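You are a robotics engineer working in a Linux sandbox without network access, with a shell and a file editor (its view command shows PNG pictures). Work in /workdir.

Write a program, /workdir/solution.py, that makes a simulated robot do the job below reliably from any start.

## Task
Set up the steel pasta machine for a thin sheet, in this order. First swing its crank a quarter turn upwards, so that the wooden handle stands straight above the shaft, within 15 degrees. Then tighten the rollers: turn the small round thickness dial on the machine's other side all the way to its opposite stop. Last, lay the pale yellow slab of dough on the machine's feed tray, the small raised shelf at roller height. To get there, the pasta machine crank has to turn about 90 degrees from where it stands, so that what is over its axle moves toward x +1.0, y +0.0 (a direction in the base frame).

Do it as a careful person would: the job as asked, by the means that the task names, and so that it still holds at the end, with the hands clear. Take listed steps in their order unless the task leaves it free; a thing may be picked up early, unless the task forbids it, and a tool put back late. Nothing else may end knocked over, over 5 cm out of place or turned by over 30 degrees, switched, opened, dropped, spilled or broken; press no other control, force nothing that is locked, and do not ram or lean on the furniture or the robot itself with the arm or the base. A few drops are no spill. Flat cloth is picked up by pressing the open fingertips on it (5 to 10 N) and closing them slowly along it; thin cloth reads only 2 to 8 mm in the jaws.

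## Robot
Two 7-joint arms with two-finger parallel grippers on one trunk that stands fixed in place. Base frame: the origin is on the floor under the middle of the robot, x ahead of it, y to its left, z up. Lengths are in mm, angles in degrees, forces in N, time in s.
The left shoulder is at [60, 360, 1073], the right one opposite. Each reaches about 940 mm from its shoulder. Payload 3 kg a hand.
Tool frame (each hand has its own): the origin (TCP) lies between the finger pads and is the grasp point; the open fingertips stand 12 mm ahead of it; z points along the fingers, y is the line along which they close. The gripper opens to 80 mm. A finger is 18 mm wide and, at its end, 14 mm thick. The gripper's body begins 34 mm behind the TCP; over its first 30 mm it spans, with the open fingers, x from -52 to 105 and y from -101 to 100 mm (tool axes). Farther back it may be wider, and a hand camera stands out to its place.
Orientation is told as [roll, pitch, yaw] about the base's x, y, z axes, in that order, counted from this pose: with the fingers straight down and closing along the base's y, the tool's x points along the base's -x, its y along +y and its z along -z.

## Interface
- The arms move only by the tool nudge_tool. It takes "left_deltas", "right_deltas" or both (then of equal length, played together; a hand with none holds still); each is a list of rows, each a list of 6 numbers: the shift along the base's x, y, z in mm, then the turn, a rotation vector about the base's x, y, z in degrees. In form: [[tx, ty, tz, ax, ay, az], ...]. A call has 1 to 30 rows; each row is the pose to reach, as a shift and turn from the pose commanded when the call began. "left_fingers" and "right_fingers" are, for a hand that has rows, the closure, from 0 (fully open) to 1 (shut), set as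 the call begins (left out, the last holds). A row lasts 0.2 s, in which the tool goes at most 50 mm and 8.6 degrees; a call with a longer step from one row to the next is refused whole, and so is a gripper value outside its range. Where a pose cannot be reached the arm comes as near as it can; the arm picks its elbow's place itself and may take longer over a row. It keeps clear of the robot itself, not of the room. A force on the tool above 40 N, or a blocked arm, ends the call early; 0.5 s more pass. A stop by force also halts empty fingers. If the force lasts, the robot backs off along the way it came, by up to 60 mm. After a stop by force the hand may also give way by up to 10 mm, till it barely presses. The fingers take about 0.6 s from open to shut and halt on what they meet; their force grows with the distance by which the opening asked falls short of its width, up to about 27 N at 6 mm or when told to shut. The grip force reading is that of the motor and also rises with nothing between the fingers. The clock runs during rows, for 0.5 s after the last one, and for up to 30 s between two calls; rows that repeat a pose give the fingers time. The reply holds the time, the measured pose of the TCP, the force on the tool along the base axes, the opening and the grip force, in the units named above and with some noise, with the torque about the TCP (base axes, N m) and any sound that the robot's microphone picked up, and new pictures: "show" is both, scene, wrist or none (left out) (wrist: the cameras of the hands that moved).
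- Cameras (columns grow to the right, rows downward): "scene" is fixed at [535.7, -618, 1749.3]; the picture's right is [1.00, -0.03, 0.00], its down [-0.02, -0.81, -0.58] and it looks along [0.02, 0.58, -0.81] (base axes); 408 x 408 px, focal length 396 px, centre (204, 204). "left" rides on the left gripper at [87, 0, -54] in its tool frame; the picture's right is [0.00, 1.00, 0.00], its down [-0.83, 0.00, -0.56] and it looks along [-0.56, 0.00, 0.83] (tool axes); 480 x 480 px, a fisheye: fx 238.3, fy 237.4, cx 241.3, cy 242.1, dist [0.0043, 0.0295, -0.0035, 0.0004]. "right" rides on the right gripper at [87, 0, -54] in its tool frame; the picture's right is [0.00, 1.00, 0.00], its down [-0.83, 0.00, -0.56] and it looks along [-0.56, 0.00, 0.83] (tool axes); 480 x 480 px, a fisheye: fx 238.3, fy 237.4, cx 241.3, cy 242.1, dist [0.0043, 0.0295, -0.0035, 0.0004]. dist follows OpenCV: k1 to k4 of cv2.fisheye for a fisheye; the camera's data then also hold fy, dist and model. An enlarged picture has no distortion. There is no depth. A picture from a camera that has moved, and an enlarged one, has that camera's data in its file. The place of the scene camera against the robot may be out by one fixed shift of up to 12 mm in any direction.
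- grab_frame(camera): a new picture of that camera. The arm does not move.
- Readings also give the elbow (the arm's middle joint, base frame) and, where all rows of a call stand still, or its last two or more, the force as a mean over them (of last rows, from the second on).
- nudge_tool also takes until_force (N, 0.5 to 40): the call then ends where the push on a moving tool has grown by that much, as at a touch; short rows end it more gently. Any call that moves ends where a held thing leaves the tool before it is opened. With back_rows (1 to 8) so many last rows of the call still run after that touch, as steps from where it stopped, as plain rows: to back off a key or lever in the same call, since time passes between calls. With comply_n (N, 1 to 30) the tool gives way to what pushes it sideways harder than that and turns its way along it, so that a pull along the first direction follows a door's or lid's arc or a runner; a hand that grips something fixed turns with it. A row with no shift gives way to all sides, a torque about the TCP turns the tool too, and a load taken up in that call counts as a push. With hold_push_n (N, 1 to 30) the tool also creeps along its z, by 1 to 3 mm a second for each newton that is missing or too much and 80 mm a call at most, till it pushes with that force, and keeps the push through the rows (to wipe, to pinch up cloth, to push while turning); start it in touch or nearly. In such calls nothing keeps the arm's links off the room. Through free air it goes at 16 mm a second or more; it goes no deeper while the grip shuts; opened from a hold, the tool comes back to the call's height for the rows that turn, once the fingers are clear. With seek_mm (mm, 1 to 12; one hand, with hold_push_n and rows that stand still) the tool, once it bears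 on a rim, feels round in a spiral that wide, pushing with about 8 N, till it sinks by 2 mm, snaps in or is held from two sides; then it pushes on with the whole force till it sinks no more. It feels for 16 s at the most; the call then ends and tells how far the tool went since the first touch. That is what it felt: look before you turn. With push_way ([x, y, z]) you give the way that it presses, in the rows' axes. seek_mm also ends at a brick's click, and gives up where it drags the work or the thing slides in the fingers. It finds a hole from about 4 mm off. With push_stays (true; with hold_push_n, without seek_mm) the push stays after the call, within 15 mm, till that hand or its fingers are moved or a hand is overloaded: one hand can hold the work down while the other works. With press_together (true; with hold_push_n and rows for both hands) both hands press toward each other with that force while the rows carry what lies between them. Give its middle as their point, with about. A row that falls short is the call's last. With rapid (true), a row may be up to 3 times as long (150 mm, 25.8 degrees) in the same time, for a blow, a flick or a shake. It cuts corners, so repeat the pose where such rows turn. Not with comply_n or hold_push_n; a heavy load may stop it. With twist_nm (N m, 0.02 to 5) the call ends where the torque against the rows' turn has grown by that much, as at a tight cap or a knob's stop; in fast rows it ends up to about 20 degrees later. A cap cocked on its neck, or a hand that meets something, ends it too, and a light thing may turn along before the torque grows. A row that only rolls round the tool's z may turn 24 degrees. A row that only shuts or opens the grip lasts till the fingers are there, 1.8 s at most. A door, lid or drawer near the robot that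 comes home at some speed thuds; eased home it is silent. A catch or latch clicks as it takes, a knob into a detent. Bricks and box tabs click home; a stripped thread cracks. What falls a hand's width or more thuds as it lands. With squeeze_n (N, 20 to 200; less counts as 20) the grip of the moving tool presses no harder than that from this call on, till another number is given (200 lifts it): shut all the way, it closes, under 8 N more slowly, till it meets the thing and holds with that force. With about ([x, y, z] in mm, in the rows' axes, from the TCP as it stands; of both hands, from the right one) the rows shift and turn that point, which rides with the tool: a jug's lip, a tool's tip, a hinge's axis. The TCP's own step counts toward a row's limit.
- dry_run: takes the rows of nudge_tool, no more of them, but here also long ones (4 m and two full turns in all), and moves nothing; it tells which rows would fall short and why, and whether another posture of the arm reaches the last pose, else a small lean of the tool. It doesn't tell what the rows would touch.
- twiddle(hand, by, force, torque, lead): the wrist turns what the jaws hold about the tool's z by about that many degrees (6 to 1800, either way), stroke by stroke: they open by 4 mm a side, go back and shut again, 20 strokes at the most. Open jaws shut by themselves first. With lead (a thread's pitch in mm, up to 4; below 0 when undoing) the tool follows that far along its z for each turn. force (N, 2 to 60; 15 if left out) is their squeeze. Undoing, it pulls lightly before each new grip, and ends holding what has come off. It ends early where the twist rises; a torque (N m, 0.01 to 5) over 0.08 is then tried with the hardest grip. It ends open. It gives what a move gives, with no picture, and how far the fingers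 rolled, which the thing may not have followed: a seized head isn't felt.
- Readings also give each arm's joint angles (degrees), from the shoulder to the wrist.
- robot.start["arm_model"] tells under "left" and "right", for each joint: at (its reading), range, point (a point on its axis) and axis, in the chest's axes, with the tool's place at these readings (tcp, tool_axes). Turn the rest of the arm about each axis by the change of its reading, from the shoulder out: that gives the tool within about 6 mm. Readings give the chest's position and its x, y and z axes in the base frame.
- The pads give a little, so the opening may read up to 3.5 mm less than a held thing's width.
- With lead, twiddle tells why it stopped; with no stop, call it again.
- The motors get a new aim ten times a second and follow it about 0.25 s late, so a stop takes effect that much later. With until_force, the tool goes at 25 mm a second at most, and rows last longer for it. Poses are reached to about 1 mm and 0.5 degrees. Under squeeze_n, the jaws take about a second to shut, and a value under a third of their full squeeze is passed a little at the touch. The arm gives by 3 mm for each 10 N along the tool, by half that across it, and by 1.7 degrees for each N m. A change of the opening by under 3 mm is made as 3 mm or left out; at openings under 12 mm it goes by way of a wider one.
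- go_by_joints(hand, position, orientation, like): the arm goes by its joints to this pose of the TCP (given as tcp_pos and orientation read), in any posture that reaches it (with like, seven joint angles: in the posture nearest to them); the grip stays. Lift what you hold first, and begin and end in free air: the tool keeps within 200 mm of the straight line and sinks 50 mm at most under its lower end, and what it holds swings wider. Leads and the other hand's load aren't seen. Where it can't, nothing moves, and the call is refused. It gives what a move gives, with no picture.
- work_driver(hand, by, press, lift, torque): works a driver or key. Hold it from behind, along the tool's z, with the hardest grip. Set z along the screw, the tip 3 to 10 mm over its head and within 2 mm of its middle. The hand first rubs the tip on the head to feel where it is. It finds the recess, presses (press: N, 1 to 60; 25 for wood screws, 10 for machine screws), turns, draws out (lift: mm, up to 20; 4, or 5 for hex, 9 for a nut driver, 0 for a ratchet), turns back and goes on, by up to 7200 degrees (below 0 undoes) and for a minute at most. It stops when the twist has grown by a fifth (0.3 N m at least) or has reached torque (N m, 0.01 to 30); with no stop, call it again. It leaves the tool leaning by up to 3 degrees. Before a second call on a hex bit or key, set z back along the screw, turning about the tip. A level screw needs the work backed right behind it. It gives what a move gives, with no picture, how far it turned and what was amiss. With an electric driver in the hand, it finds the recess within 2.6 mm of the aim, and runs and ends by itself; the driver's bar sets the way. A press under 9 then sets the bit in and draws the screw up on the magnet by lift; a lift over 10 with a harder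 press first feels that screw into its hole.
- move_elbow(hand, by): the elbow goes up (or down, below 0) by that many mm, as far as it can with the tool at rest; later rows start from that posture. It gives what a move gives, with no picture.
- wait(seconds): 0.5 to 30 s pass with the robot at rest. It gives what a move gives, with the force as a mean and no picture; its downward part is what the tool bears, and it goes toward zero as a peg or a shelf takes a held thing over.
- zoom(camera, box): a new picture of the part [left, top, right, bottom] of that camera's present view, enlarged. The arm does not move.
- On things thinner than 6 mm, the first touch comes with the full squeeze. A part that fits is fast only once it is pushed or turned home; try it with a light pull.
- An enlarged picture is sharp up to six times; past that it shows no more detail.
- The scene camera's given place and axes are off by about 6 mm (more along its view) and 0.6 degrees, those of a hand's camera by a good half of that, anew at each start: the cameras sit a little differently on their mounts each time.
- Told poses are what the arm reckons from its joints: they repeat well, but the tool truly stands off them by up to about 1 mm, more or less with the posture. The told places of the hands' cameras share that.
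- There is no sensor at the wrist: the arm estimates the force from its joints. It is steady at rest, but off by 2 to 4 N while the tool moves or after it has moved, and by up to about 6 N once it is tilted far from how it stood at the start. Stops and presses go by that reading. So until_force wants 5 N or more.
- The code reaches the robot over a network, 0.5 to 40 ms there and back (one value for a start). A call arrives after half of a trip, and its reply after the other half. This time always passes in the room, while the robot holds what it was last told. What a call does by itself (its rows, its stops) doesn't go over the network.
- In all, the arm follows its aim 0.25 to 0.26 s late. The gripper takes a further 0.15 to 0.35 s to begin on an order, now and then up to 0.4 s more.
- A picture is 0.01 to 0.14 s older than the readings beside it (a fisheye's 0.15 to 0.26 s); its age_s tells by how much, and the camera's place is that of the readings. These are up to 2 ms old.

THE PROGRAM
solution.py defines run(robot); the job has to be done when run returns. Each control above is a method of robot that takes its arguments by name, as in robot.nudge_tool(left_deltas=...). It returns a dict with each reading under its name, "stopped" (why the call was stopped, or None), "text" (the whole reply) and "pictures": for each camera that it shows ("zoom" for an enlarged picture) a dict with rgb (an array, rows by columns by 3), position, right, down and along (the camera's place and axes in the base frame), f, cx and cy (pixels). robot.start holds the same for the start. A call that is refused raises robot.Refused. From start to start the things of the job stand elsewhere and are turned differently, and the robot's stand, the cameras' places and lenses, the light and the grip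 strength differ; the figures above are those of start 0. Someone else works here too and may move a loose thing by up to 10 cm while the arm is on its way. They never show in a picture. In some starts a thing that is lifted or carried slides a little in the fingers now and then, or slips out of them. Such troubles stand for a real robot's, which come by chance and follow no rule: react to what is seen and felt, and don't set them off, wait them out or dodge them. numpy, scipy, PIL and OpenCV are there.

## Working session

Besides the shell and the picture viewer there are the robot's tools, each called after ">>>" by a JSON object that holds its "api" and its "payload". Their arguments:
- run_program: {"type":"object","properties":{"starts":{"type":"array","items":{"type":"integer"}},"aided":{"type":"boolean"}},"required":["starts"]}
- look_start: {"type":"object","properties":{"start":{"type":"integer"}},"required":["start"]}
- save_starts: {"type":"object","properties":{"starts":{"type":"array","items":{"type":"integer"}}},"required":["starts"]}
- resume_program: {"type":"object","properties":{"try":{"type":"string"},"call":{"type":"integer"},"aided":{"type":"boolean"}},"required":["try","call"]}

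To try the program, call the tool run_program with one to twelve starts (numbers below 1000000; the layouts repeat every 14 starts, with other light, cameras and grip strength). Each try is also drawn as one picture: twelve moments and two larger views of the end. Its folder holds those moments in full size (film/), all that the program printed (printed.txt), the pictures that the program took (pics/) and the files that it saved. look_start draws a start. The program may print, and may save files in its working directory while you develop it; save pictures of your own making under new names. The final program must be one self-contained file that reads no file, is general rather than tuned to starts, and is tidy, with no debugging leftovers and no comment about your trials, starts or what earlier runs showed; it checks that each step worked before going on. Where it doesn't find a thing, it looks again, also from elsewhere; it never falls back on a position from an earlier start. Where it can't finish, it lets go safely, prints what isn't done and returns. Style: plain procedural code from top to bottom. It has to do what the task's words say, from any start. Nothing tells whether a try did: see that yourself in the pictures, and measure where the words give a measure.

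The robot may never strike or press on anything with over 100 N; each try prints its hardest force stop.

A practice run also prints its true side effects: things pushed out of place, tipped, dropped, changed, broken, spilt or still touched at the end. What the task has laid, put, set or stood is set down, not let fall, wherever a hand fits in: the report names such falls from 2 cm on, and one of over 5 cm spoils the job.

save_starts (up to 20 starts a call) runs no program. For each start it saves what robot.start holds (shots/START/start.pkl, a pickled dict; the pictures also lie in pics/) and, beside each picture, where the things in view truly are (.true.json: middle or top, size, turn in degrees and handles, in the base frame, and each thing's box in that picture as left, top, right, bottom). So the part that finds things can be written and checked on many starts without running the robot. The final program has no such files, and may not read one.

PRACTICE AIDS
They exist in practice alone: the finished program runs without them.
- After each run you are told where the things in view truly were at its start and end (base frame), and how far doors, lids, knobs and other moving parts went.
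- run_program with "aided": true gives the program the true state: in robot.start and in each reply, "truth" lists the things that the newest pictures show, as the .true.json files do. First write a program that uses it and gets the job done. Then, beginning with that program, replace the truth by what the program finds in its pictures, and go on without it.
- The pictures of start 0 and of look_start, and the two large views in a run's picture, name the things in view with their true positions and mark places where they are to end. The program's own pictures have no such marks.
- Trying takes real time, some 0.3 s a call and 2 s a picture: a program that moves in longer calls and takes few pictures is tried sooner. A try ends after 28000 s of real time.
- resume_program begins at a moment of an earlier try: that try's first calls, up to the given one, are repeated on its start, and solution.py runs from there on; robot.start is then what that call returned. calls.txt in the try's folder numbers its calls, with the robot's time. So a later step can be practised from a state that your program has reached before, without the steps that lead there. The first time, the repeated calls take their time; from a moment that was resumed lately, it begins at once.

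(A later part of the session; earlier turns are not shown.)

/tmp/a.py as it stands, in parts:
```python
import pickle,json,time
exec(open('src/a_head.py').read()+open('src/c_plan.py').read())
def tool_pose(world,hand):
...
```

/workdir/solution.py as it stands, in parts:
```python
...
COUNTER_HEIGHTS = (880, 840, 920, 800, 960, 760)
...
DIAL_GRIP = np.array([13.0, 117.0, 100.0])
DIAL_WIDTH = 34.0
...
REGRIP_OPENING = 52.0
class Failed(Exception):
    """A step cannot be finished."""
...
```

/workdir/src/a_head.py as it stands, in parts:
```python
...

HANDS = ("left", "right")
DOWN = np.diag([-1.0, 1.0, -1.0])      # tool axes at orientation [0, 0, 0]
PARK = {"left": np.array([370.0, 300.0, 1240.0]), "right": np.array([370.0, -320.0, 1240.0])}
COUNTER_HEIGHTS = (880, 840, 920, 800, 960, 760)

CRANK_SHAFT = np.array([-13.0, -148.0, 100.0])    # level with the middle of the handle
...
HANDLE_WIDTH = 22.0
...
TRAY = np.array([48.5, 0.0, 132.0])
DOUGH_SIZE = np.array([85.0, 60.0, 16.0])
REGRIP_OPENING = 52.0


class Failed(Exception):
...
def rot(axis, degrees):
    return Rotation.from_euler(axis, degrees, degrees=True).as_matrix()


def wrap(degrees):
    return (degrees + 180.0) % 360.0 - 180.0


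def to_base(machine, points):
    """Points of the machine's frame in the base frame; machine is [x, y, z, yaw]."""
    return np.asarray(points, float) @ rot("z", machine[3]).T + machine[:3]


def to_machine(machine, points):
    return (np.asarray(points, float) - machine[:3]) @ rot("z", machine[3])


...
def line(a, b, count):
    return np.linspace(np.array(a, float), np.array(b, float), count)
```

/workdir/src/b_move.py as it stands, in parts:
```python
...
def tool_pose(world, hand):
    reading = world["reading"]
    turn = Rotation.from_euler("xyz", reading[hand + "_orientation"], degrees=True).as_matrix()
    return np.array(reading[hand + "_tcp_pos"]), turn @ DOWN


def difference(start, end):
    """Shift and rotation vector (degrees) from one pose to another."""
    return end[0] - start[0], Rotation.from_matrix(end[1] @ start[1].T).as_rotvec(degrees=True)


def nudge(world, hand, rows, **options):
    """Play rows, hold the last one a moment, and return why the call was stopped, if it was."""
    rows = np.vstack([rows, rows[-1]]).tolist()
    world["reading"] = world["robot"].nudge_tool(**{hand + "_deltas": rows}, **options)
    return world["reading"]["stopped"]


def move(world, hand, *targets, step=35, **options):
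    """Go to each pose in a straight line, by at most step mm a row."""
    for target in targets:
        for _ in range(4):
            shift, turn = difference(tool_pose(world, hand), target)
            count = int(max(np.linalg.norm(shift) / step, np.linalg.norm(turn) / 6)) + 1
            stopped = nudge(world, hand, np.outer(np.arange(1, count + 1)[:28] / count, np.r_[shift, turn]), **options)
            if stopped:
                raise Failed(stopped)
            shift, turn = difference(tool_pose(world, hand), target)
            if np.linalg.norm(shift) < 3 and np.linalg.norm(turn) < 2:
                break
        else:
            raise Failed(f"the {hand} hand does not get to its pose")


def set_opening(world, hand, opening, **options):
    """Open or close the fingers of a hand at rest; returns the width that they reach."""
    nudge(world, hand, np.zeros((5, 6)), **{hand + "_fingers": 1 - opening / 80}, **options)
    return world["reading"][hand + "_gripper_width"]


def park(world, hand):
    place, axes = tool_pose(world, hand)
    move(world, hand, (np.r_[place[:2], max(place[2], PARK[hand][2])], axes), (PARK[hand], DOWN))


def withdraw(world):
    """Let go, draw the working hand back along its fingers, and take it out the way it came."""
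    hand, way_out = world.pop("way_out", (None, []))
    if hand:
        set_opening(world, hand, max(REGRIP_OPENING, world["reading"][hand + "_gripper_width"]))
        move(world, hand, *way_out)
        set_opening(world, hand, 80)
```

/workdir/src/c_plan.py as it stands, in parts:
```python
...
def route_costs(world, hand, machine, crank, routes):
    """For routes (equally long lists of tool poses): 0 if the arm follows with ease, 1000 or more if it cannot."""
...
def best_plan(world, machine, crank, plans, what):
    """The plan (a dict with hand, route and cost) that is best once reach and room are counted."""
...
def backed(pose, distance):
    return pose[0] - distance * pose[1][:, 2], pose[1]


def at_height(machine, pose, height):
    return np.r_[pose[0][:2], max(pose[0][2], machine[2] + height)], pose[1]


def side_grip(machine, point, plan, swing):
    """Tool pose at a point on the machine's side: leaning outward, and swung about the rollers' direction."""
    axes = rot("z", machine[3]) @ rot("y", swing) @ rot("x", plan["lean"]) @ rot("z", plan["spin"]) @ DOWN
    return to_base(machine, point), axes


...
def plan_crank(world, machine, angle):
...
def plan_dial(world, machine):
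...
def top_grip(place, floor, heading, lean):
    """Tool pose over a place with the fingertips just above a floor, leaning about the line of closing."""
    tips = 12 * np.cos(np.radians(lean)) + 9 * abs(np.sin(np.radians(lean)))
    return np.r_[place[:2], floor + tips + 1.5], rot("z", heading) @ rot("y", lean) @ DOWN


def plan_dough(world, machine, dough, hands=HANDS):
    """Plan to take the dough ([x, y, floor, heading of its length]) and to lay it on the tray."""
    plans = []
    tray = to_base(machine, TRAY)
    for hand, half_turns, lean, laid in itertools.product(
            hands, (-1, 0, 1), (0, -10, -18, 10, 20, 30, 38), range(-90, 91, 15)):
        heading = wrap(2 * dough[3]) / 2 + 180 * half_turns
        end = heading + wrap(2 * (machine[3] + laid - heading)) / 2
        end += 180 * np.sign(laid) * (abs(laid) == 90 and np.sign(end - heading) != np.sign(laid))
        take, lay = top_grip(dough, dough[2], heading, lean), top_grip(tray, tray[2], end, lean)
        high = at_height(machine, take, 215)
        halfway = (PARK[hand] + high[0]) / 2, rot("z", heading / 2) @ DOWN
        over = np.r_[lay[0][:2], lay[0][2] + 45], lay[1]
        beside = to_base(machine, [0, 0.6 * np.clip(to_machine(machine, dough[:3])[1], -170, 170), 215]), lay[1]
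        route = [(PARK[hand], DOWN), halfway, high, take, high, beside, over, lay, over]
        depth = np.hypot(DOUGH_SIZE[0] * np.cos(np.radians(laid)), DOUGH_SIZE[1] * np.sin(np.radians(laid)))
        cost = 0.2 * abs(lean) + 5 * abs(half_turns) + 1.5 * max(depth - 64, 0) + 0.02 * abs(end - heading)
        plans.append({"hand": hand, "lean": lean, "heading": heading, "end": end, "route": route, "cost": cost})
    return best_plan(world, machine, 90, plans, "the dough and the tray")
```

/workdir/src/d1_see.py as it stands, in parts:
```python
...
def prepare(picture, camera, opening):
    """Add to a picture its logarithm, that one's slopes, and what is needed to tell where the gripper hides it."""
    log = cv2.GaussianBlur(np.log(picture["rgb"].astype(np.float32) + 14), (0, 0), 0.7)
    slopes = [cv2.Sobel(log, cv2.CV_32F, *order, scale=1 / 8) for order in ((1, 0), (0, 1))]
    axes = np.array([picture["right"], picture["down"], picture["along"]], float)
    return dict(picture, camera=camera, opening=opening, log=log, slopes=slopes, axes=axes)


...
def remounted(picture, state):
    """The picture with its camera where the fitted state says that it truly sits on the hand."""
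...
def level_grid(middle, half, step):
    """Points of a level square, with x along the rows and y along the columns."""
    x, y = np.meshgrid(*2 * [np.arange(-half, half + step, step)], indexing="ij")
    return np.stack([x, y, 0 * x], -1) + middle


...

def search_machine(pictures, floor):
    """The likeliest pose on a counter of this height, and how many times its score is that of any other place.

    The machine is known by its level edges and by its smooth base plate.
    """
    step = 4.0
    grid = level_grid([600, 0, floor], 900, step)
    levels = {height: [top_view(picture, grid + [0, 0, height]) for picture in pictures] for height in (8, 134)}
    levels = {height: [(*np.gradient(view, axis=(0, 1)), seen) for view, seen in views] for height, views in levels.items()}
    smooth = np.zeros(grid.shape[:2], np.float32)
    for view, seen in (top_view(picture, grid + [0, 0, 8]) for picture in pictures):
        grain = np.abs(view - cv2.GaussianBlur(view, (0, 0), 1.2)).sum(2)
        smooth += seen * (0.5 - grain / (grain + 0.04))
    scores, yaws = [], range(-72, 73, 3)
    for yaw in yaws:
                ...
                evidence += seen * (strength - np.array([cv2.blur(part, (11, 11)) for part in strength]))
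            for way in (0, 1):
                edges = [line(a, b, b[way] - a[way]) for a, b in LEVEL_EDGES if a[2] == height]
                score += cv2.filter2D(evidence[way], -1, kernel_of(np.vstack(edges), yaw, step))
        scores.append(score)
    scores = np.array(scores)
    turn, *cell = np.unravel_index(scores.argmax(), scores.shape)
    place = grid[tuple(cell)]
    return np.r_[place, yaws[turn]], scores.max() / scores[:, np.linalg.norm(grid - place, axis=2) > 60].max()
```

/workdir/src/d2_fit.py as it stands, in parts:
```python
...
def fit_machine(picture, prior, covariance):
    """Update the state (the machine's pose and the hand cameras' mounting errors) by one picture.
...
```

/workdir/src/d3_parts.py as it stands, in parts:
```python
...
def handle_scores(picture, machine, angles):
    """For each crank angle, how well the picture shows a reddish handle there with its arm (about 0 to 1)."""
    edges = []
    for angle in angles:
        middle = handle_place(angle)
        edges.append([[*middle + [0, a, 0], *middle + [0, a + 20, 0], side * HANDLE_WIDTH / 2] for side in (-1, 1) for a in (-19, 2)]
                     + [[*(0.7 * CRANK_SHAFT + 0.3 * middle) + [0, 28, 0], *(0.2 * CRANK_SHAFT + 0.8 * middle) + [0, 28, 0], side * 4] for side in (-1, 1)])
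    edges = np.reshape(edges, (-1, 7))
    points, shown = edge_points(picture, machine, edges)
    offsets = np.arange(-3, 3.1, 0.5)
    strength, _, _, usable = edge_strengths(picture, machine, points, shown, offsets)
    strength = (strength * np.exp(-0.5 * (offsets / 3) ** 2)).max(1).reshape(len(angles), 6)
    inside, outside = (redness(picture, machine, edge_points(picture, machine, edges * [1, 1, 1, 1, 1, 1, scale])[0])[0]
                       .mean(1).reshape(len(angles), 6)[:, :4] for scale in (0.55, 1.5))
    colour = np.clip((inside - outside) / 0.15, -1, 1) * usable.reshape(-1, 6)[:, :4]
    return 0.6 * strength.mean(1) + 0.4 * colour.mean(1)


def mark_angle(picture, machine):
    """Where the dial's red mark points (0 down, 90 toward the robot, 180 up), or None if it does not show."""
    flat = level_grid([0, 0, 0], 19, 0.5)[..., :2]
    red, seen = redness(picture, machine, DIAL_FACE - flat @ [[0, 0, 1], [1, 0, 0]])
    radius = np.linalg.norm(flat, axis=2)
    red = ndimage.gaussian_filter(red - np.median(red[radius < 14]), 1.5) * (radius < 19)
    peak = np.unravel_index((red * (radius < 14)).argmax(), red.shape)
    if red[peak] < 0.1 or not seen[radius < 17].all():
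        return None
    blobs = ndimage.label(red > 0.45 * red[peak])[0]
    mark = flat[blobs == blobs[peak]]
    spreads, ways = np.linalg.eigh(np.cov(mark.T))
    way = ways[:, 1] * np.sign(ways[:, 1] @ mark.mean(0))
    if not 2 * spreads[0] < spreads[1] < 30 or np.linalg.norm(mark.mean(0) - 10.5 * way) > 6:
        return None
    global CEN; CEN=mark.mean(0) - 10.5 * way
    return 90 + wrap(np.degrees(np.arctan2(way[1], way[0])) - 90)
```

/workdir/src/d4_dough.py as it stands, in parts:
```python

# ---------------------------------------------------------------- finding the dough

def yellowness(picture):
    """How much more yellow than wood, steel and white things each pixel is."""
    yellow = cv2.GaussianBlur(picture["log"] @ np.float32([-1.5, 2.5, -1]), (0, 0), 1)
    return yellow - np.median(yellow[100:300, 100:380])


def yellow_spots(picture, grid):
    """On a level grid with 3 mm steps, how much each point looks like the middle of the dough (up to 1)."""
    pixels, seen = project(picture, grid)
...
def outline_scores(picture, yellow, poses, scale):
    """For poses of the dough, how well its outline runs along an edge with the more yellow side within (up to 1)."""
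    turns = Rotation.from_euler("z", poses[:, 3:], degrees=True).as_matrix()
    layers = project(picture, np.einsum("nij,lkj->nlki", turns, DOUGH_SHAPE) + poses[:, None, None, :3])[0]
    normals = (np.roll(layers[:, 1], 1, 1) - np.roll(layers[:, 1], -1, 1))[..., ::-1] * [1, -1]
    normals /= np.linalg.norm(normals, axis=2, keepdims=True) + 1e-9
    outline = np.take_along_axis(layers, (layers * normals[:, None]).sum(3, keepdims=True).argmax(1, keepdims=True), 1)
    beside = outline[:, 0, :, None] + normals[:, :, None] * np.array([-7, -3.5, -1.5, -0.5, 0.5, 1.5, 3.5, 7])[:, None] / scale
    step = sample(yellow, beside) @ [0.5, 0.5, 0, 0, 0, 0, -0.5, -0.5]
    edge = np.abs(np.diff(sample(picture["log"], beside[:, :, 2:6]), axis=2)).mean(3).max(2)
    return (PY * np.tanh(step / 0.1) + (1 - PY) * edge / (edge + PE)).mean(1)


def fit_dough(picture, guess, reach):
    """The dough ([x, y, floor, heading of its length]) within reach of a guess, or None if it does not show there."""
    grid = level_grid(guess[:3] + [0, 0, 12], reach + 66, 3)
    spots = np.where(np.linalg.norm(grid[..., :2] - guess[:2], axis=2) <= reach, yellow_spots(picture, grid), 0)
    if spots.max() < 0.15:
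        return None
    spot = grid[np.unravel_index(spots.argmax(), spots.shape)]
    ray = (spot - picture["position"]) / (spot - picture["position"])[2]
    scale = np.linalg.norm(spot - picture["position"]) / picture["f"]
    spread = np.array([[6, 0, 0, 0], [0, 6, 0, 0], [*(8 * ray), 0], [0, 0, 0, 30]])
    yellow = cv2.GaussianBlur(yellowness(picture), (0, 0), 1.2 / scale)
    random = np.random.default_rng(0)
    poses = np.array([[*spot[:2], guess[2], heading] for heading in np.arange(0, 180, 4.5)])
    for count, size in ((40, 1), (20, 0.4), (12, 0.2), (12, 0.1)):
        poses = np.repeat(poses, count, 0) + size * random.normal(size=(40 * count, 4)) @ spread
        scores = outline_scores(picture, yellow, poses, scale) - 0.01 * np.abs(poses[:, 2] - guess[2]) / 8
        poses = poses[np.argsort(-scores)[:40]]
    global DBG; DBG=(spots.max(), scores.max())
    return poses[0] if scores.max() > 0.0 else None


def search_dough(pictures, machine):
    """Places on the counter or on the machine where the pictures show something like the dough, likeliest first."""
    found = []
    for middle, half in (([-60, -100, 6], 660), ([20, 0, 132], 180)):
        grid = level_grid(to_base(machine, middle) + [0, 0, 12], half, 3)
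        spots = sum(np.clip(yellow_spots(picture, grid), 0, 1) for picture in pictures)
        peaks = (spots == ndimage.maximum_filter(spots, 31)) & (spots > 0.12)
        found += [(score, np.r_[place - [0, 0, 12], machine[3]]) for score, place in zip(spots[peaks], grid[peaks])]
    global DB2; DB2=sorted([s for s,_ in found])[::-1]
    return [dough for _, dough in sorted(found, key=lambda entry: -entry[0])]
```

```bash
cd /workdir; python3 - <<'E'
import re
s=open('src/a_head.py').read()
s=s.replace('''HANDS = ("left", "right")
''','''HANDS = ("left", "right")
CAMERAS = ("scene", *HANDS)
''')
s=s.replace("COUNTER_HEIGHTS = (880, 840, 920, 800, 960, 760)","COUNTER_HEIGHTS = (760, 800, 840, 880, 920, 960, 1000)")
s=s.replace("REGRIP_OPENING = 52.0\n","REGRIP_OPENING = 52.0\nDOUGH_OPENING = 55.5                   # holds the dough without denting it\n")
open('src/a_head.py','w').write(s)

s=open('src/d1_see.py').read()
s=s.replace("def search_machine(pictures, floor):","def search_machine(pictures, middle, half):")
s=s.replace('''    """The likeliest pose on a counter of this height, and how many times its score is that of any other place.
''','''    """Score and pose of the likeliest machine on a level square, and how many times that beats any other place.
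''')
s=s.replace("grid = level_grid([600, 0, floor], 900, step)","grid = level_grid(middle, half, step)")
s=s.replace("    return np.r_[place, yaws[turn]], scores.max() / scores[:, np.linalg.norm(grid - place, axis=2) > 60].max()","    rival = scores[:, np.linalg.norm(grid - place, axis=2) > 60].max()\n    return scores.max(), np.r_[place, yaws[turn]], scores.max() / rival")
open('src/d1_see.py','w').write(s)

s=open('src/d3_parts.py').read()
s=s.replace("    global CEN; CEN=mark.mean(0) - 10.5 * way\n","")
a=s.index("        edges.append([[*middle"); b=s.index("    edges = np.reshape")
s=s[:a]+'''        arm = line(CRANK_SHAFT, middle, 11)[[3, 8]] + [0, 28, 0]
        edges += [[*middle + [0, v, 0], *middle + [0, v + 20, 0], side * HANDLE_WIDTH / 2] for side in (-1, 1) for v in (-19, 2)]
        edges += [[*arm[0], *arm[1], side * 4] for side in (-1, 1)]
    edges = np.array(edges)
'''+s[b:].split("\n",1)[1]
open('src/d3_parts.py','w').write(s)

s=open('src/d4_dough.py').read()
s=s.replace("(PY * np.tanh(step / 0.1) + (1 - PY) * edge / (edge + PE)).mean(1)","(np.tanh(step / 0.1) + edge / (edge + 0.05)).mean(1) / 2")
s=s.replace("scores.max() > 0.0","scores.max() > 0.42")
s=s.replace('''# ---------------------------------------------------------------- finding the dough
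''','''# ---------------------------------------------------------------- finding the dough

def dough_shape():
    """Rings of points round the slab, from its underside to its top: an oval with a rounded rim."""
    angles = np.radians(np.arange(0, 360, 10))
    oval = np.c_[np.cos(angles), np.sin(angles)]
    oval *= DOUGH_SIZE[:2] / 2.03 / np.linalg.norm(oval, ord=2.4, axis=1, keepdims=True)
    return np.array([np.c_[size * oval, np.full(len(oval), z)] for z, size in ((2, 0.93), (8, 1), (13, 0.9), (16, 0.6))])

''')
s=s.replace("turns, DOUGH_SHAPE)","turns, dough_shape())")
a=s.index("def search_dough")
s=s[:a]+'''def search_dough(pictures, machine):
    """Scores and places on the counter or the machine where the pictures show something like the dough."""
    found = []
    for middle, half in (([-60, -100, 6], 600), ([20, 0, 132], 150)):
        grid = level_grid(to_base(machine, middle) + [0, 0, 12], half, 3)
        spots = sum(np.clip(yellow_spots(picture, grid), 0, 1) for picture in pictures)
        peaks = (spots == ndimage.maximum_filter(spots, 31)) & (spots > 0.2)
        found += [(score, np.r_[place - [0, 0, 12], machine[3]]) for score, place in zip(spots[peaks], grid[peaks])]
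    return found
'''
open('src/d4_dough.py','w').write(s)

s=open('src/c_plan.py').read()
a=s.index("def plan_dough")
s=s[:a]+'''def carry_route(machine, take, lay, low):
    """Poses from the dough's place to above the tray: low round the machine's front, or else straight over it."""
    u, v, z = to_machine(machine, take[0])
    if low:
        places = [[u, v, z + 35], [-135, 0.8 * v, z + 35], [-135, 0, z + 35], [-135, 0, 178], [TRAY[0], 0, 178]]
    else:
        height = z + 40 if z > 120 else 215
        places = [[u, v, height]] * 4 + [[TRAY[0], 0, height]]
    return [(to_base(machine, place), take[1]) for place in places] + [(lay[0] + [0, 0, 30], lay[1])]


def plan_dough(world, machine, dough):
    """Plan to take the dough ([x, y, floor, heading of its length]) and to lay it on the tray."""
    plans = []
    tray = to_base(machine, TRAY)
    ways = (True, False) if dough[2] < machine[2] + 60 else (False,)
    for hand, half_turns, lean, laid, low in itertools.product(
            HANDS, (-1, 0, 1), (0, -10, -18, 10, 20, 30, 38), range(-90, 91, 15), ways):
        heading = wrap(2 * dough[3]) / 2 + 180 * half_turns
        end = heading + wrap(2 * (machine[3] + laid - heading)) / 2
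        end += 180 * np.sign(laid) * (abs(laid) == 90 and np.sign(end - heading) != np.sign(laid))
        take, lay = top_grip(dough, dough[2], heading, lean), top_grip(tray, tray[2], end, lean)
        high = at_height(machine, (take[0] + [0, 0, 110], take[1]), 215)
        halfway = (PARK[hand] + high[0]) / 2, rot("z", heading / 2) @ DOWN
        route = [(PARK[hand], DOWN), halfway, high, take, *carry_route(machine, take, lay, low), lay, at_height(machine, lay, 250)]
        depth = np.hypot(DOUGH_SIZE[0] * np.cos(np.radians(laid)), DOUGH_SIZE[1] * np.sin(np.radians(laid)))
        cost = 0.2 * abs(lean) + 5 * abs(half_turns) + 1.5 * max(depth - 64, 0) + 0.02 * abs(end - heading) + 60 * (not low)
        plans.append({"hand": hand, "lean": lean, "heading": heading, "end": end, "low": low, "route": route, "cost": cost})
    return best_plan(world, machine, 90, plans, "the dough and the tray")
'''
open('src/c_plan.py','w').write(s)
E
cat /tmp/a.py
```

```text
import pickle,json,time
exec(open('src/a_head.py').read()+open('src/c_plan.py').read())
def tool_pose(world,hand):
    r=world['reading']; return np.array(r[hand+'_tcp_pos']),Rotation.from_euler('xyz',r[hand+'_orientation'],degrees=True).as_matrix()@DOWN
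# compare with log
st=pickle.load(open('shots/0/start.pkl','rb')); log=pickle.load(open('runs/004_start0/log.pkl','rb'))
for hand in HANDS:
    q=np.array([st[hand+'_joint angles']]); last=tool_pose({'reading':st},hand)
    for tag,r in log:
        p=tool_pose({'reading':r},hand)
        if np.linalg.norm(p[0]-last[0])<2 and np.abs(p[1]-last[1]).max()<.02: continue
        rv=Rotation.from_matrix(p[1]@last[1].T).as_rotvec()
        for t in np.arange(1,9)/8: q,_,m=track(st['arm_model'][hand],q,(last[0]+t*(p[0]-last[0])-[0,0,1073])[None],(Rotation.from_rotvec(t*rv).as_matrix()@last[1])[None])
        last=p
        if tag in('pre','away','carry','out'): print(hand,tag,np.round(q[0]-r[hand+'_joint angles']))
for s in range(14):
    st=pickle.load(open(f'shots/{s}/start.pkl','rb'))
    th={t['name']:t for t in json.load(open(f'shots/{s}/pics/000_scene.true.json'))['things']}
    t=th['pasta machine feed tray']; yaw=t['yaw']+90; m=np.r_[np.array(t['top'])-rot('z',yaw)@[47,0,132],yaw]
    d=th['slab of pasta dough']; d=np.r_[d['centre'][:2],891,d['yaw']]
    w={'arms':st['arm_model'],'reading':st}
    t0=time.time(); out=[]
    for f in (lambda:plan_crank(w,m,0),lambda:plan_dial(w,m),lambda:plan_dough(w,m,d)):
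        try: p=f(); out.append(' '.join(str(v if isinstance(v,str) else round(v)) for k,v in p.items() if k!='route'))
        except Failed as e: out.append(str(e))
    print(s,' | '.join(out),round(time.time()-t0,1))
```

```bash
cd /workdir; cat >> src/c_plan.py <<'E'


def plan_look(world, machine, place):
    """Plan to bring a hand's camera over a place."""
    plans = []
    for hand, back in itertools.product(HANDS, (20, 90, 160, 230)):
        pose = to_base(machine, [*to_machine(machine, place[:3])[:2] - [back, 0], 280]), rot("z", machine[3]) @ DOWN
        cost = 0.1 * back + 0.05 * np.linalg.norm(pose[0] - PARK[hand])
        plans.append({"hand": hand, "route": [(PARK[hand], DOWN), pose], "cost": cost})
    return best_plan(world, machine, 90, plans, "a place to look from")
E
python3 - <<'E'
s=open('/workdir/src/d4_dough.py').read()
a=s.index("def search_dough")
s=s[:a]+'''def search_dough(pictures, machine):
    """The place on the counter or on the machine where the pictures agree best on something like the dough."""
    found = []
    for middle, half in (([-20, -140, 6], 480), ([20, 0, 132], 150)):
        grid = level_grid(to_base(machine, middle) + [0, 0, 12], half, 3)
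        spots = sum(np.clip(yellow_spots(picture, grid), 0, 1) for picture in pictures)
        found.append((spots.max(), *grid[np.unravel_index(spots.argmax(), spots.shape)]))
    return np.r_[np.subtract(max(found)[1:], [0, 0, 12]), machine[3]]
'''
open('/workdir/src/d4_dough.py','w').write(s)
E
cat > src/d5_measure.py <<'E'


# ---------------------------------------------------------------- looking and measuring

def find_machine(world):
    """Find the machine roughly from afar; the hands end parked."""
    pictures = world.pop("first pictures", [])
    for shift in ([0, 0, 0], [120, 0, 20]):
        for hand in HANDS:
            park(world, hand, shift)
        pictures += [look(world, camera) for camera in CAMERAS]
        _, machine, lead = search_machine(pictures, [600, 0, np.median(COUNTER_HEIGHTS)], 900)
        if lead > 1.3:
            break
    for hand in HANDS:
        park(world, hand)
    results = [search_machine(pictures, [*machine[:2], floor], 340) for floor in COUNTER_HEIGHTS]
    world["machine"] = max(results, key=lambda result: result[0])[1]
    world["state"] = np.r_[world["machine"], np.zeros(12)]
    world["covariance"] = np.diag(np.r_[9, 9, 5, 1.5, [2, 2, 4, 0.3, 0.3, 0.3] * 2] ** 2)
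    LOG(world, "found", np.round(world["machine"]), round(lead, 2), [round(r[0]) for r in results])


def follow_machine(world, hand, slide=0.0):
    """Refine the machine's pose, which may have slid by some mm or been pushed, by a new picture; returns the picture."""
    picture = look(world, hand)
    slid, pushed = (fit_machine(picture, world["state"], world["covariance"] + np.diag(np.r_[mm, mm, 0, mm / 4, [0] * 12] ** 2))
                    for mm in (slide, 12))
    state, covariance, quality = pushed if pushed[2] > slid[2] + 0.05 else slid
    LOG(world, "fit", np.round(state[:4], 1), round(slid[2], 2), round(pushed[2], 2))
    if quality < 0.13:
        world["lost"] = True
        raise Failed("the machine is not where it was seen")
    world.update(machine=state[:4], state=state, covariance=covariance)
    return picture


def measure_crank(world, pictures, expected=None):
    """The crank's angle, or None if the pictures do not show its handle."""
    angles = np.arange(-100, 200, 1.0)
    scores = np.mean([handle_scores(remounted(picture, world["state"]), world["machine"], angles) for picture in pictures], 0)
    bias = 0 if expected is None else 0.15 * np.exp(-0.5 * ((angles - expected) / 8) ** 2)
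    best = (scores + bias).argmax()
    LOG(world, "crank", angles[best], round(scores[best], 2))
    return angles[best] if scores[best] > 0.3 else None


def measure_dial(world, plan):
    """The angle of the dial's mark, seen from before the dial."""
    hand = plan["hand"]
    for swing, distance in ((0, 70), (12, 45), (24, 85)):
        if swing:
            move(world, hand, backed(side_grip(world["machine"], DIAL_GRIP, plan, plan["first"] + swing), distance))
        picture = follow_machine(world, hand, 1.5)
        angle = mark_angle(remounted(picture, world["state"]), world["machine"])
        LOG(world, "dial", angle and round(angle))
        if angle is not None:
            return angle
    raise Failed("the dial's mark does not show")


def see_dough(world, hand, guess, reach):
    dough = fit_dough(remounted(look(world, hand), world["state"]), guess, reach)
    LOG(world, "dough", dough if dough is None else np.round(dough, 1), np.round(DBG, 2))
    return dough


def find_dough(world):
    """Find the dough from afar and confirm it from above, looking from other places if need be; the hands end parked."""
    machine = world["machine"]
    pictures = [remounted(look(world, camera), world["state"]) for camera in CAMERAS]
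    places = to_base(machine, [[0, 0, 0], [-60, -330, 0], [-60, 250, 0]])
    for place in [search_dough(pictures, machine), *places]:
        try:
            plan = plan_look(world, machine, place)
        except Failed:
            continue
        move(world, plan["hand"], *plan["route"])
        pictures.append(remounted(look(world, plan["hand"]), world["state"]))
        park(world, plan["hand"])
        dough = fit_dough(pictures[-1], search_dough(pictures, machine), 40)
        LOG(world, "dough found", np.round(place), dough if dough is None else np.round(dough, 1), np.round(DBG, 2))
        if dough is not None:
            return dough
    raise Failed("the dough does not show")
E
cat > src/e_steps.py <<'E'


# ---------------------------------------------------------------- the three steps

def come_in(world, plan):
    """Bring the planned hand to where it is ready to grip; returns the pictures of the machine taken on the way."""
    hand, way, pictures = plan["hand"], plan["route"][:5], []
    for k, pose in enumerate(way):
        world["way out"] = hand, way[max(k - 1, 0)::-1]
        move(world, hand, pose)
        if k in (1, 2, 3):
            pictures.append(follow_machine(world, hand))
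    set_opening(world, hand, REGRIP_OPENING)
    return pictures


def turn_part(world, plan, place, angle, stroke, width, squeeze):
    """Grip a turning part (place gives its grip point for an angle), turn with it by stroke, and let go."""
    hand = plan["hand"]
    first = plan["first"] + max(-stroke, 0)
    arc = [side_grip(world["machine"], place(angle + part), plan, first + part)
           for part in np.linspace(0, stroke, int(abs(stroke) / 3) + 2)]
    move(world, hand, backed(arc[0], 70))
    try:
        move(world, hand, arc[0], step=10, until_force=15)
        if abs(set_opening(world, hand, 0, squeeze_n=squeeze) - width) > 5:
            raise Failed("the fingers did not close on the part")
        LOG(world, "gripped")
        nudge(world, hand, [np.concatenate(difference(arc[0], pose)) for pose in arc[1:]])
        LOG(world, "turned")
    finally:
        set_opening(world, hand, REGRIP_OPENING)
        free = tool_pose(world, hand)[0], arc[0][1]
        move(world, hand, free, backed(free, 70), step=15)


def raise_crank(world):
    """Swing the crank upright in strokes, gripping its handle from the side."""
    plan = plan_crank(world, world["machine"], world["crank"])
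    LOG(world, plan)
    pictures = come_in(world, plan) + [follow_machine(world, plan["hand"])]
    angle = measure_crank(world, pictures)
    for _ in range(8):
        if angle is None:
            raise Failed("the crank's handle does not show")
        world["crank"] = angle
        if abs(90 - angle) < 6:
            return
        stroke = np.clip(90 - angle, -plan["sweep"], plan["sweep"])
        turn_part(world, plan, handle_place, angle, stroke, HANDLE_WIDTH, 20)
        angle = measure_crank(world, [follow_machine(world, plan["hand"], 1.5)], angle + stroke)
    raise Failed("the handle does not come upright")


def tighten_dial(world):
    """Turn the dial in strokes until its mark points up and no longer follows the fingers."""
    plan = plan_dial(world, world["machine"])
    LOG(world, plan)
    come_in(world, plan)
    angle = measure_dial(world, plan)
    for _ in range(14):
        stroke = np.clip(195 - angle, 15, plan["sweep"])
        turn_part(world, plan, lambda _: DIAL_GRIP, angle, stroke, DIAL_WIDTH, 200)
        before, angle = angle, measure_dial(world, plan)
        if angle > 172 and angle - before < stroke - 8:
            return
    raise Failed("the dial does not come to its stop")


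def straddle_dough(world, plan, dough):
    """Follow the dough down, also if it is moved, until it lies between the open fingers."""
    hand, heading, heights = plan["hand"], plan["heading"], [110, 45, 0]
    move(world, hand, *plan["route"][:3])
    for _ in range(14):
        seen = see_dough(world, hand, dough, 130 if heights else 25)
        shift = np.full(3, np.inf) if seen is None else np.abs(to_machine(dough, seen[:3]))
        if not heights and shift[0] < 25 and shift[1] < 7:
            return
        if seen is None or not heights:
            if len(heights) > 1:
                raise Failed("the dough is not where it was seen")
            heights = [110, 45, 0]
        else:
            if len(heights) == 1 and shift[:2].max() > 6:
                heights = [45, 0]
            dough = seen
            heading += wrap(2 * (dough[3] - heading)) / 2
        place, axes = top_grip(dough, dough[2], heading, plan["lean"])
        height = heights.pop(0)
        if route_costs(world, hand, world["machine"], 90, [[(place + [0, 0, 110], axes), (place, axes)]])[0] >= 1000:
            raise Failed("the dough needs another grip")
        move(world, hand, at_height(dough, tool_pose(world, hand), 55), step=15)
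        move(world, hand, (place + [0, 0, max(height, 7)], axes), **({"step": 20} if height else {"step": 4, "until_force": 8}))
        if not height:
            touched = nudge(world, hand, line([0, 0, -1, 0, 0, 0], [0, 0, -16, 0, 0, 0], 16), until_force=8)
            LOG(world, "touch", touched and touched[:20], round(tool_pose(world, hand)[0][2] - place[2], 1))
            move(world, hand, (tool_pose(world, hand)[0] + [0, 0, 2] if touched else place, axes))
    raise Failed("the dough does not lie still")


def holds_dough(world, hand):
    place, axes = tool_pose(world, hand)
    heading = np.degrees(np.arctan2(axes[1, 1], axes[0, 1])) + 90
    return see_dough(world, hand, np.r_[place - [0, 0, 16], heading], 25) is not None


def carry_dough(world, plan):
    """Grip the dough softly, carry it to the tray and lay it there; if the way is blocked, take it back."""
    hand = plan["hand"]
    set_opening(world, hand, DOUGH_OPENING, squeeze_n=20)
    nudge(world, hand, np.zeros((3, 6)))
    LOG(world, "dough gripped", world["reading"][hand + "_gripper_width"])
    tray = to_base(world["machine"], TRAY)
    lay = top_grip(tray, tray[2] + 1, plan["end"], plan["lean"])
    passed = [tool_pose(world, hand)]
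    try:
        for k, pose in enumerate(carry_route(world["machine"], passed[0], lay, plan["low"])):
            move(world, hand, pose, step=20)
            passed.append(pose)
            if k == 3 and not holds_dough(world, hand):
                raise Failed("the dough is not in the fingers")
        move(world, hand, lay, step=4, until_force=8)
    except Failed:
        if "left" not in (world["reading"]["stopped"] or "") and holds_dough(world, hand):
            move(world, hand, *passed[::-1], step=15)
        raise


def lay_dough(world):
    """Move the dough from wherever it lies to the tray, and see that it lies there."""
    dough = find_dough(world)
    if not on_tray(world, dough):
        plan = plan_dough(world, world["machine"], dough)
        LOG(world, plan)
        hand = plan["hand"]
        world["way out"] = hand, plan["route"][1::-1]
        try:
            straddle_dough(world, plan, dough)
            carry_dough(world, plan)
        finally:
            set_opening(world, hand, 80)
            move(world, hand, at_height(world["machine"], tool_pose(world, hand), 250), step=20)
        follow_machine(world, hand)
        dough = see_dough(world, hand, np.r_[to_base(world["machine"], TRAY), plan["end"]], 60)
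        if dough is None or not on_tray(world, dough):
            raise Failed("the dough does not lie on the tray")


def on_tray(world, dough):
    return (np.abs(to_machine(world["machine"], dough[:3]) - TRAY) < [18, 28, 12]).all()


def check_crank(world):
    """See that the crank still stands upright, and set it again if not."""
    plan = plan_look(world, world["machine"], to_base(world["machine"], [-60, -90, 0]))
    world["way out"] = plan["hand"], plan["route"][:1]
    move(world, plan["hand"], *plan["route"])
    angle = measure_crank(world, [follow_machine(world, plan["hand"])], 90)
    withdraw(world)
    if angle is None or abs(90 - angle) > 10:
        raise_crank(world)


def run(robot):
    start = robot.start
    world = {"robot": robot, "arms": start["arm_model"], "reading": start, "crank": 0.0, "lost": True}
    world["first pictures"] = [prepare(start["pictures"][camera], camera, start.get(camera + "_gripper_width")) for camera in CAMERAS]
    steps = [("swing the crank upright", raise_crank, 4), ("turn the dial to its stop", tighten_dial, 4),
             ("lay the dough on the tray", lay_dough, 7), ("see that the crank still stands", check_crank, 2)]
    for k, (name, step, tries) in enumerate(steps):
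        for _ in range(tries):
            try:
                try:
                    if world.pop("lost", False):
                        find_machine(world)
                    step(world)
                    break
                finally:
                    withdraw(world)
            except (Failed, robot.Refused) as trouble:
                print(f"Could not {name} this time: {trouble}")
        else:
            print("Not done:", "; ".join(name for name, _, _ in steps[k:]))
            break
    SAVE(world)
E
python3 - <<'E'
s=open('/workdir/src/b_move.py').read()
s=s.replace('''def park(world, hand):
    place, axes = tool_pose(world, hand)
    move(world, hand, (np.r_[place[:2], max(place[2], PARK[hand][2])], axes), (PARK[hand], DOWN))''','''def park(world, hand, shift=0):
    place, axes = tool_pose(world, hand)
    move(world, hand, (np.r_[place[:2], max(place[2], PARK[hand][2] - 90)], axes), (PARK[hand] + shift, DOWN))''')
s=s.replace('"way_out"','"way out"')
s=s.replace('''    for target in targets:
        for _ in range(4):
            shift, turn = difference(tool_pose(world, hand), target)
''','''    for target in targets:
        for _ in range(4):
            shift, turn = difference(tool_pose(world, hand), target)
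            if np.linalg.norm(shift) < 0.7 and np.linalg.norm(turn) < 0.4:
                break
''')
open('/workdir/src/b_move.py','w').write(s)
E
cat > src/z_log.py <<'E'


import pickle
LOGS=[]; LINES=[]; DBG=(0,0); TRUTH={}
def LOG(world, what, *more):
    r=world["reading"]
    if isinstance(what,dict): what='plan '+' '.join(str(v if isinstance(v,str) else round(v)) for k,v in what.items() if k!='route')
    T=''
    if TRUTH:
        t=TRUTH['pasta machine feed tray']; yaw=t['yaw']+90
        if what in('fit','found'): T=np.round(np.r_[np.array(t['top'])-rot('z',yaw)@[47,0,132],yaw],1)
        if what=='crank': T=TRUTH['pasta machine crank']['now']-90
        if what=='dial': T=180-TRUTH['pasta machine thickness dial']['now']
        if what.startswith('dough'): d=TRUTH['slab of pasta dough']; T=(d['centre'],d['yaw'],d['tilt'])
    if what in('gripped','turned','touch','dough gripped'):
        h=world['way out'][0]; T=(r[h+'_ft_force'],r[h+'_wrist_torque'],r[h+'_gripper_width'],r[h+'_grip_force'],r.get('stopped'))
    LINES.append(' '.join(str(x) for x in (r['t'],what,*more,'#',T)))
    LOGS.append((what,{k:v for k,v in r.items() if k not in('pictures','arm_model')}))
    open('log.txt','w').write('\n'.join(LINES)+'\n')
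def SAVE(world):
    pickle.dump(LOGS,open('log.pkl','wb'))
def look(world,camera):
    r=world['robot'].grab_frame(camera=camera)
    if 'truth' in r:
        if not TRUTH: TRUTH.update({t['name']:t for t in world['robot'].start['truth']})
        TRUTH.update({t['name']:t for t in r['truth']})
    p=r['pictures'][camera]
    LOGS.append(('pic',{'camera':camera,'state':world.get('state'),'pic':{k:v for k,v in p.items() if k!='rgb'},'T':dict(TRUTH),'seen':[t['name'] for t in r.get('truth',[])],'reading':{k:v for k,v in world['reading'].items() if k not in('pictures','arm_model','truth')}}))
    return prepare(p, camera, world["reading"].get(camera + "_gripper_width"))
E
cat > build.py <<'E'
import sys,re
parts=['a_head','a2_model','a3_model','b_move','c_plan','d1_see','d2_fit','d3_parts','d4_dough','d5_measure','e_steps']
s=''.join(open(f'/workdir/src/{p}.py').read() for p in parts)
if 'final' in sys.argv:
    s=''.join(l for l in s.splitlines(True) if not re.match(r'\s*(LOG\(|SAVE\(|global DBG)',l))
else: s+=open('/workdir/src/z_log.py').read()
compile(s,'s','exec'); open('/workdir/solution.py','w').write(s); print(len(s.splitlines()),'lines')
E
python3 build.py; grep -h -o "stopped[^.]*\." runs/007_start1/printed.txt runs/007_start5/printed.txt | head; cat runs/007_start1/printed.txt | tail -5; sed -i 's/f=lambda//' /tmp/a.py; python3 - <<'E'
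s=open('/tmp/a.py').read()
a=s.index('# compare'); b=s.index('for s in range(14)')
s=s[:a]+s[b:]
s=s.replace("(lambda:plan_crank(w,m,0),lambda:plan_dial(w,m),lambda:plan_dough(w,m,d))","(lambda:plan_look(w,m,d),lambda:plan_look(w,m,to_base(m,[-60,-90,0])),lambda:plan_dough(w,m,d))")
open('/tmp/a2.py','w').write(s)
E
python3 /tmp/a2.py
```

```text
930 lines
dial 180.0 [695. 357. 880.   0.]
dial 180.0 [695. 357. 880.   0.]
left 0 0 -75 2 0
Could not lay the dough on the tray: stopped in row 5 (left hand): the held thing left the tool; the commanded pose is now the measured one
left 10 85 90 2 0
0 right 18 0 | right 21 0 | right -18 0 45 1 19 20 2.2
1 right 22 0 | left 15 0 | left 0 0 -75 1 2 0 2.3
2 right 19 0 | left 19 0 | left 30 -180 -120 1 17 0 2.3
3 right 15 0 | left 20 0 | left 30 -180 -105 1 12 7 2.4
4 right 15 0 | right 21 0 | right -18 0 60 1 9 6 2.3
5 right 17 0 | right 12 0 | right 10 -45 30 1 4 13 2.5
6 right 20 0 | right 24 0 | right 38 180 195 1 42 30 2.2
7 left 17 0 | left 10 0 | left 10 45 -30 1 4 30 2.4
8 right 19 0 | left 16 0 | left 0 0 -75 1 2 0 2.3
9 right 21 0 | left 21 0 | left 30 -180 -135 1 26 8 2.2
10 right 18 0 | left 16 0 | left 0 0 -75 1 2 0 2.2
11 right 15 0 | right 22 0 | right -18 0 45 1 19 6 2.3
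12 right 16 0 | left 19 0 | left 30 -180 -105 1 12 4 2.2
13 right 16 0 | left 19 0 | left 30 -180 -105 1 12 4 2.1
```

```bash
cd /workdir; sed -i 's/if "left" not in/if "left the tool" not in/' src/e_steps.py; python3 build.py
```

```text
930 lines
```

>>> {"api": "run_program", "payload": {"starts": [3,6], "aided": true}}

```text
start 3: the program ran to its end; ended at 362 s after 193 calls; force stops 0; side effects: none; picture: runs/013_start3/film.png
truly, at the start (base frame, mm): pasta machine crank middle [662.0, 96.0, 980.0], turned to 90.0 degrees (shut 0.0, open 360.0); pasta machine thickness dial middle [707.0, 154.0, 980.0], turned to 180.0 degrees (shut 0.0, open 180.0); slab of pasta dough middle [630.0, -240.0, 899.0], turned 180.0 degrees; pasta machine feed tray top [742.0, 140.0, 1012.0], turned -90.0 degrees; pasta machine middle [638.0, 140.0, 952.0], turned -90.0 degrees; radicchio leaf middle [705.0, 526.0, 892.0], turned 30.0 degrees; radicchio leaf middle [630.0, 570.0, 892.0], turned -90.0 degrees; salad plate middle [680.0, 570.0, 889.0], turned 180.0 degrees; radicchio leaf middle [705.0, 613.0, 892.0], turned 150.0 degrees; plastic board middle [630.0, -240.0, 885.0], turned 180.0 degrees
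truly, at the end (base frame, mm): pasta machine crank middle [681.0, 97.0, 1000.0], turned to 177.1 degrees (shut 0.0, open 360.0); pasta machine thickness dial middle [708.0, 155.0, 980.0], turned to -0.0 degrees (shut 0.0, open 180.0); slab of pasta dough middle [742.0, 139.0, 1020.0], turned 100.0 degrees; pasta machine feed tray top [741.0, 141.0, 1012.0], turned -89.0 degrees; plastic board middle [630.0, -240.0, 885.0], turned 180.0 degrees
truly, parts that move: pasta machine crank turns from 0 (shut) to 360 (open) degrees: 90 at the start, 90 to 177.1 on the way, 177.1 at the end; pasta machine thickness dial turns from 0 (shut) to 180 (open) degrees: 180 at the start, -0 to 180 on the way, -0 at the end; bench tool unit top drawer slides from 0 (shut) to 560 (open) mm: 0 at the start, 0 to 0 on the way, 0 at the end; salad spinner crank turns from 0 (shut) to 360 (open) degrees: 0 at the start, 0 to 0 on the way, 0 at the end; salad spinner lid turns from 0 (shut) to 100 (open) degrees: -0 at the start, -0 to -0 on the way, -0 at the end
Could not lay the dough on the tray this time: the dough needs another grip
Could not lay the dough on the tray this time: the left hand does not get to its pose
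Could not lay the dough on the tray this time: stopped in row 6 (left hand): the held thing left the tool; the commanded pose is now the measured one

start 6: the program ran to its end; ended at 282 s after 152 calls; force stops 0; side effects: none; picture: runs/013_start6/film.png
truly, at the start (base frame, mm): pasta machine crank middle [762.0, -14.0, 980.0], turned to 90.0 degrees (shut 0.0, open 360.0); pasta machine thickness dial middle [807.0, 44.0, 980.0], turned to 180.0 degrees (shut 0.0, open 180.0); slab of pasta dough middle [730.0, -350.0, 899.0], turned 180.0 degrees; pasta machine feed tray top [842.0, 30.0, 1012.0], turned -90.0 degrees; pasta machine middle [738.0, 30.0, 952.0], turned -90.0 degrees; radicchio leaf middle [730.0, 370.0, 892.0], turned -90.0 degrees
truly, at the end (base frame, mm): pasta machine crank middle [783.0, -13.0, 1000.0], turned to 176.3 degrees (shut 0.0, open 360.0); pasta machine thickness dial middle [812.0, 45.0, 980.0], turned to 0.1 degrees (shut 0.0, open 180.0); slab of pasta dough middle [730.0, -350.0, 899.0], turned 180.0 degrees; pasta machine feed tray top [844.0, 30.0, 1012.0], turned -90.0 degrees; balcony door middle [191.0, 627.0, 1107.0], slid to 0.0 (shut 0.0, open 425.0)
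truly, parts that move: pasta machine crank turns from 0 (shut) to 360 (open) degrees: 90 at the start, 89.5 to 176.3 on the way, 176.3 at the end; pasta machine thickness dial turns from 0 (shut) to 180 (open) degrees: 180 at the start, -0 to 180 on the way, 0.1 at the end; balcony door slides from 0 (shut) to 425 (open) mm: 0 at the start, 0 to 0 on the way, 0 at the end; baking chest corks drawer slides from 0 (shut) to 115 (open) mm: 0 at the start, 0 to 0 on the way, 0 at the end; salad spinner crank turns from 0 (shut) to 360 (open) degrees: 0 at the start, 0 to 0 on the way, 0 at the end; salad spinner lid turns from 0 (shut) to 100 (open) degrees: -0 at the start, -0 to -0 on the way, -0 at the end; salad spinner basket turns from 0 (shut) to 360 (open) degrees: 0 at the start, 0 to 0 on the way, 0 at the end; baking chest crown caps drawer slides from 0 (shut) to 115 (open) mm: -0 at the start, -0 to -0 on the way, -0 at the end
Could not lay the dough on the tray this time: no arm can get at the dough and the tray
Could not lay the dough on the tray this time: no arm can get at the dough and the tray
Could not lay the dough on the tray this time: no arm can get at the dough and the tray
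Could not lay the dough on the tray this time: the dough needs another grip
Could not lay the dough on the tray this time: no arm can get at the dough and the tray
Could not lay the dough on the tray this time: no arm can get at the dough and the tray
Could not lay the dough on the tray this time: no arm can get at the dough and the tray
Not done: lay the dough on the tray; see that the crank still stands
```

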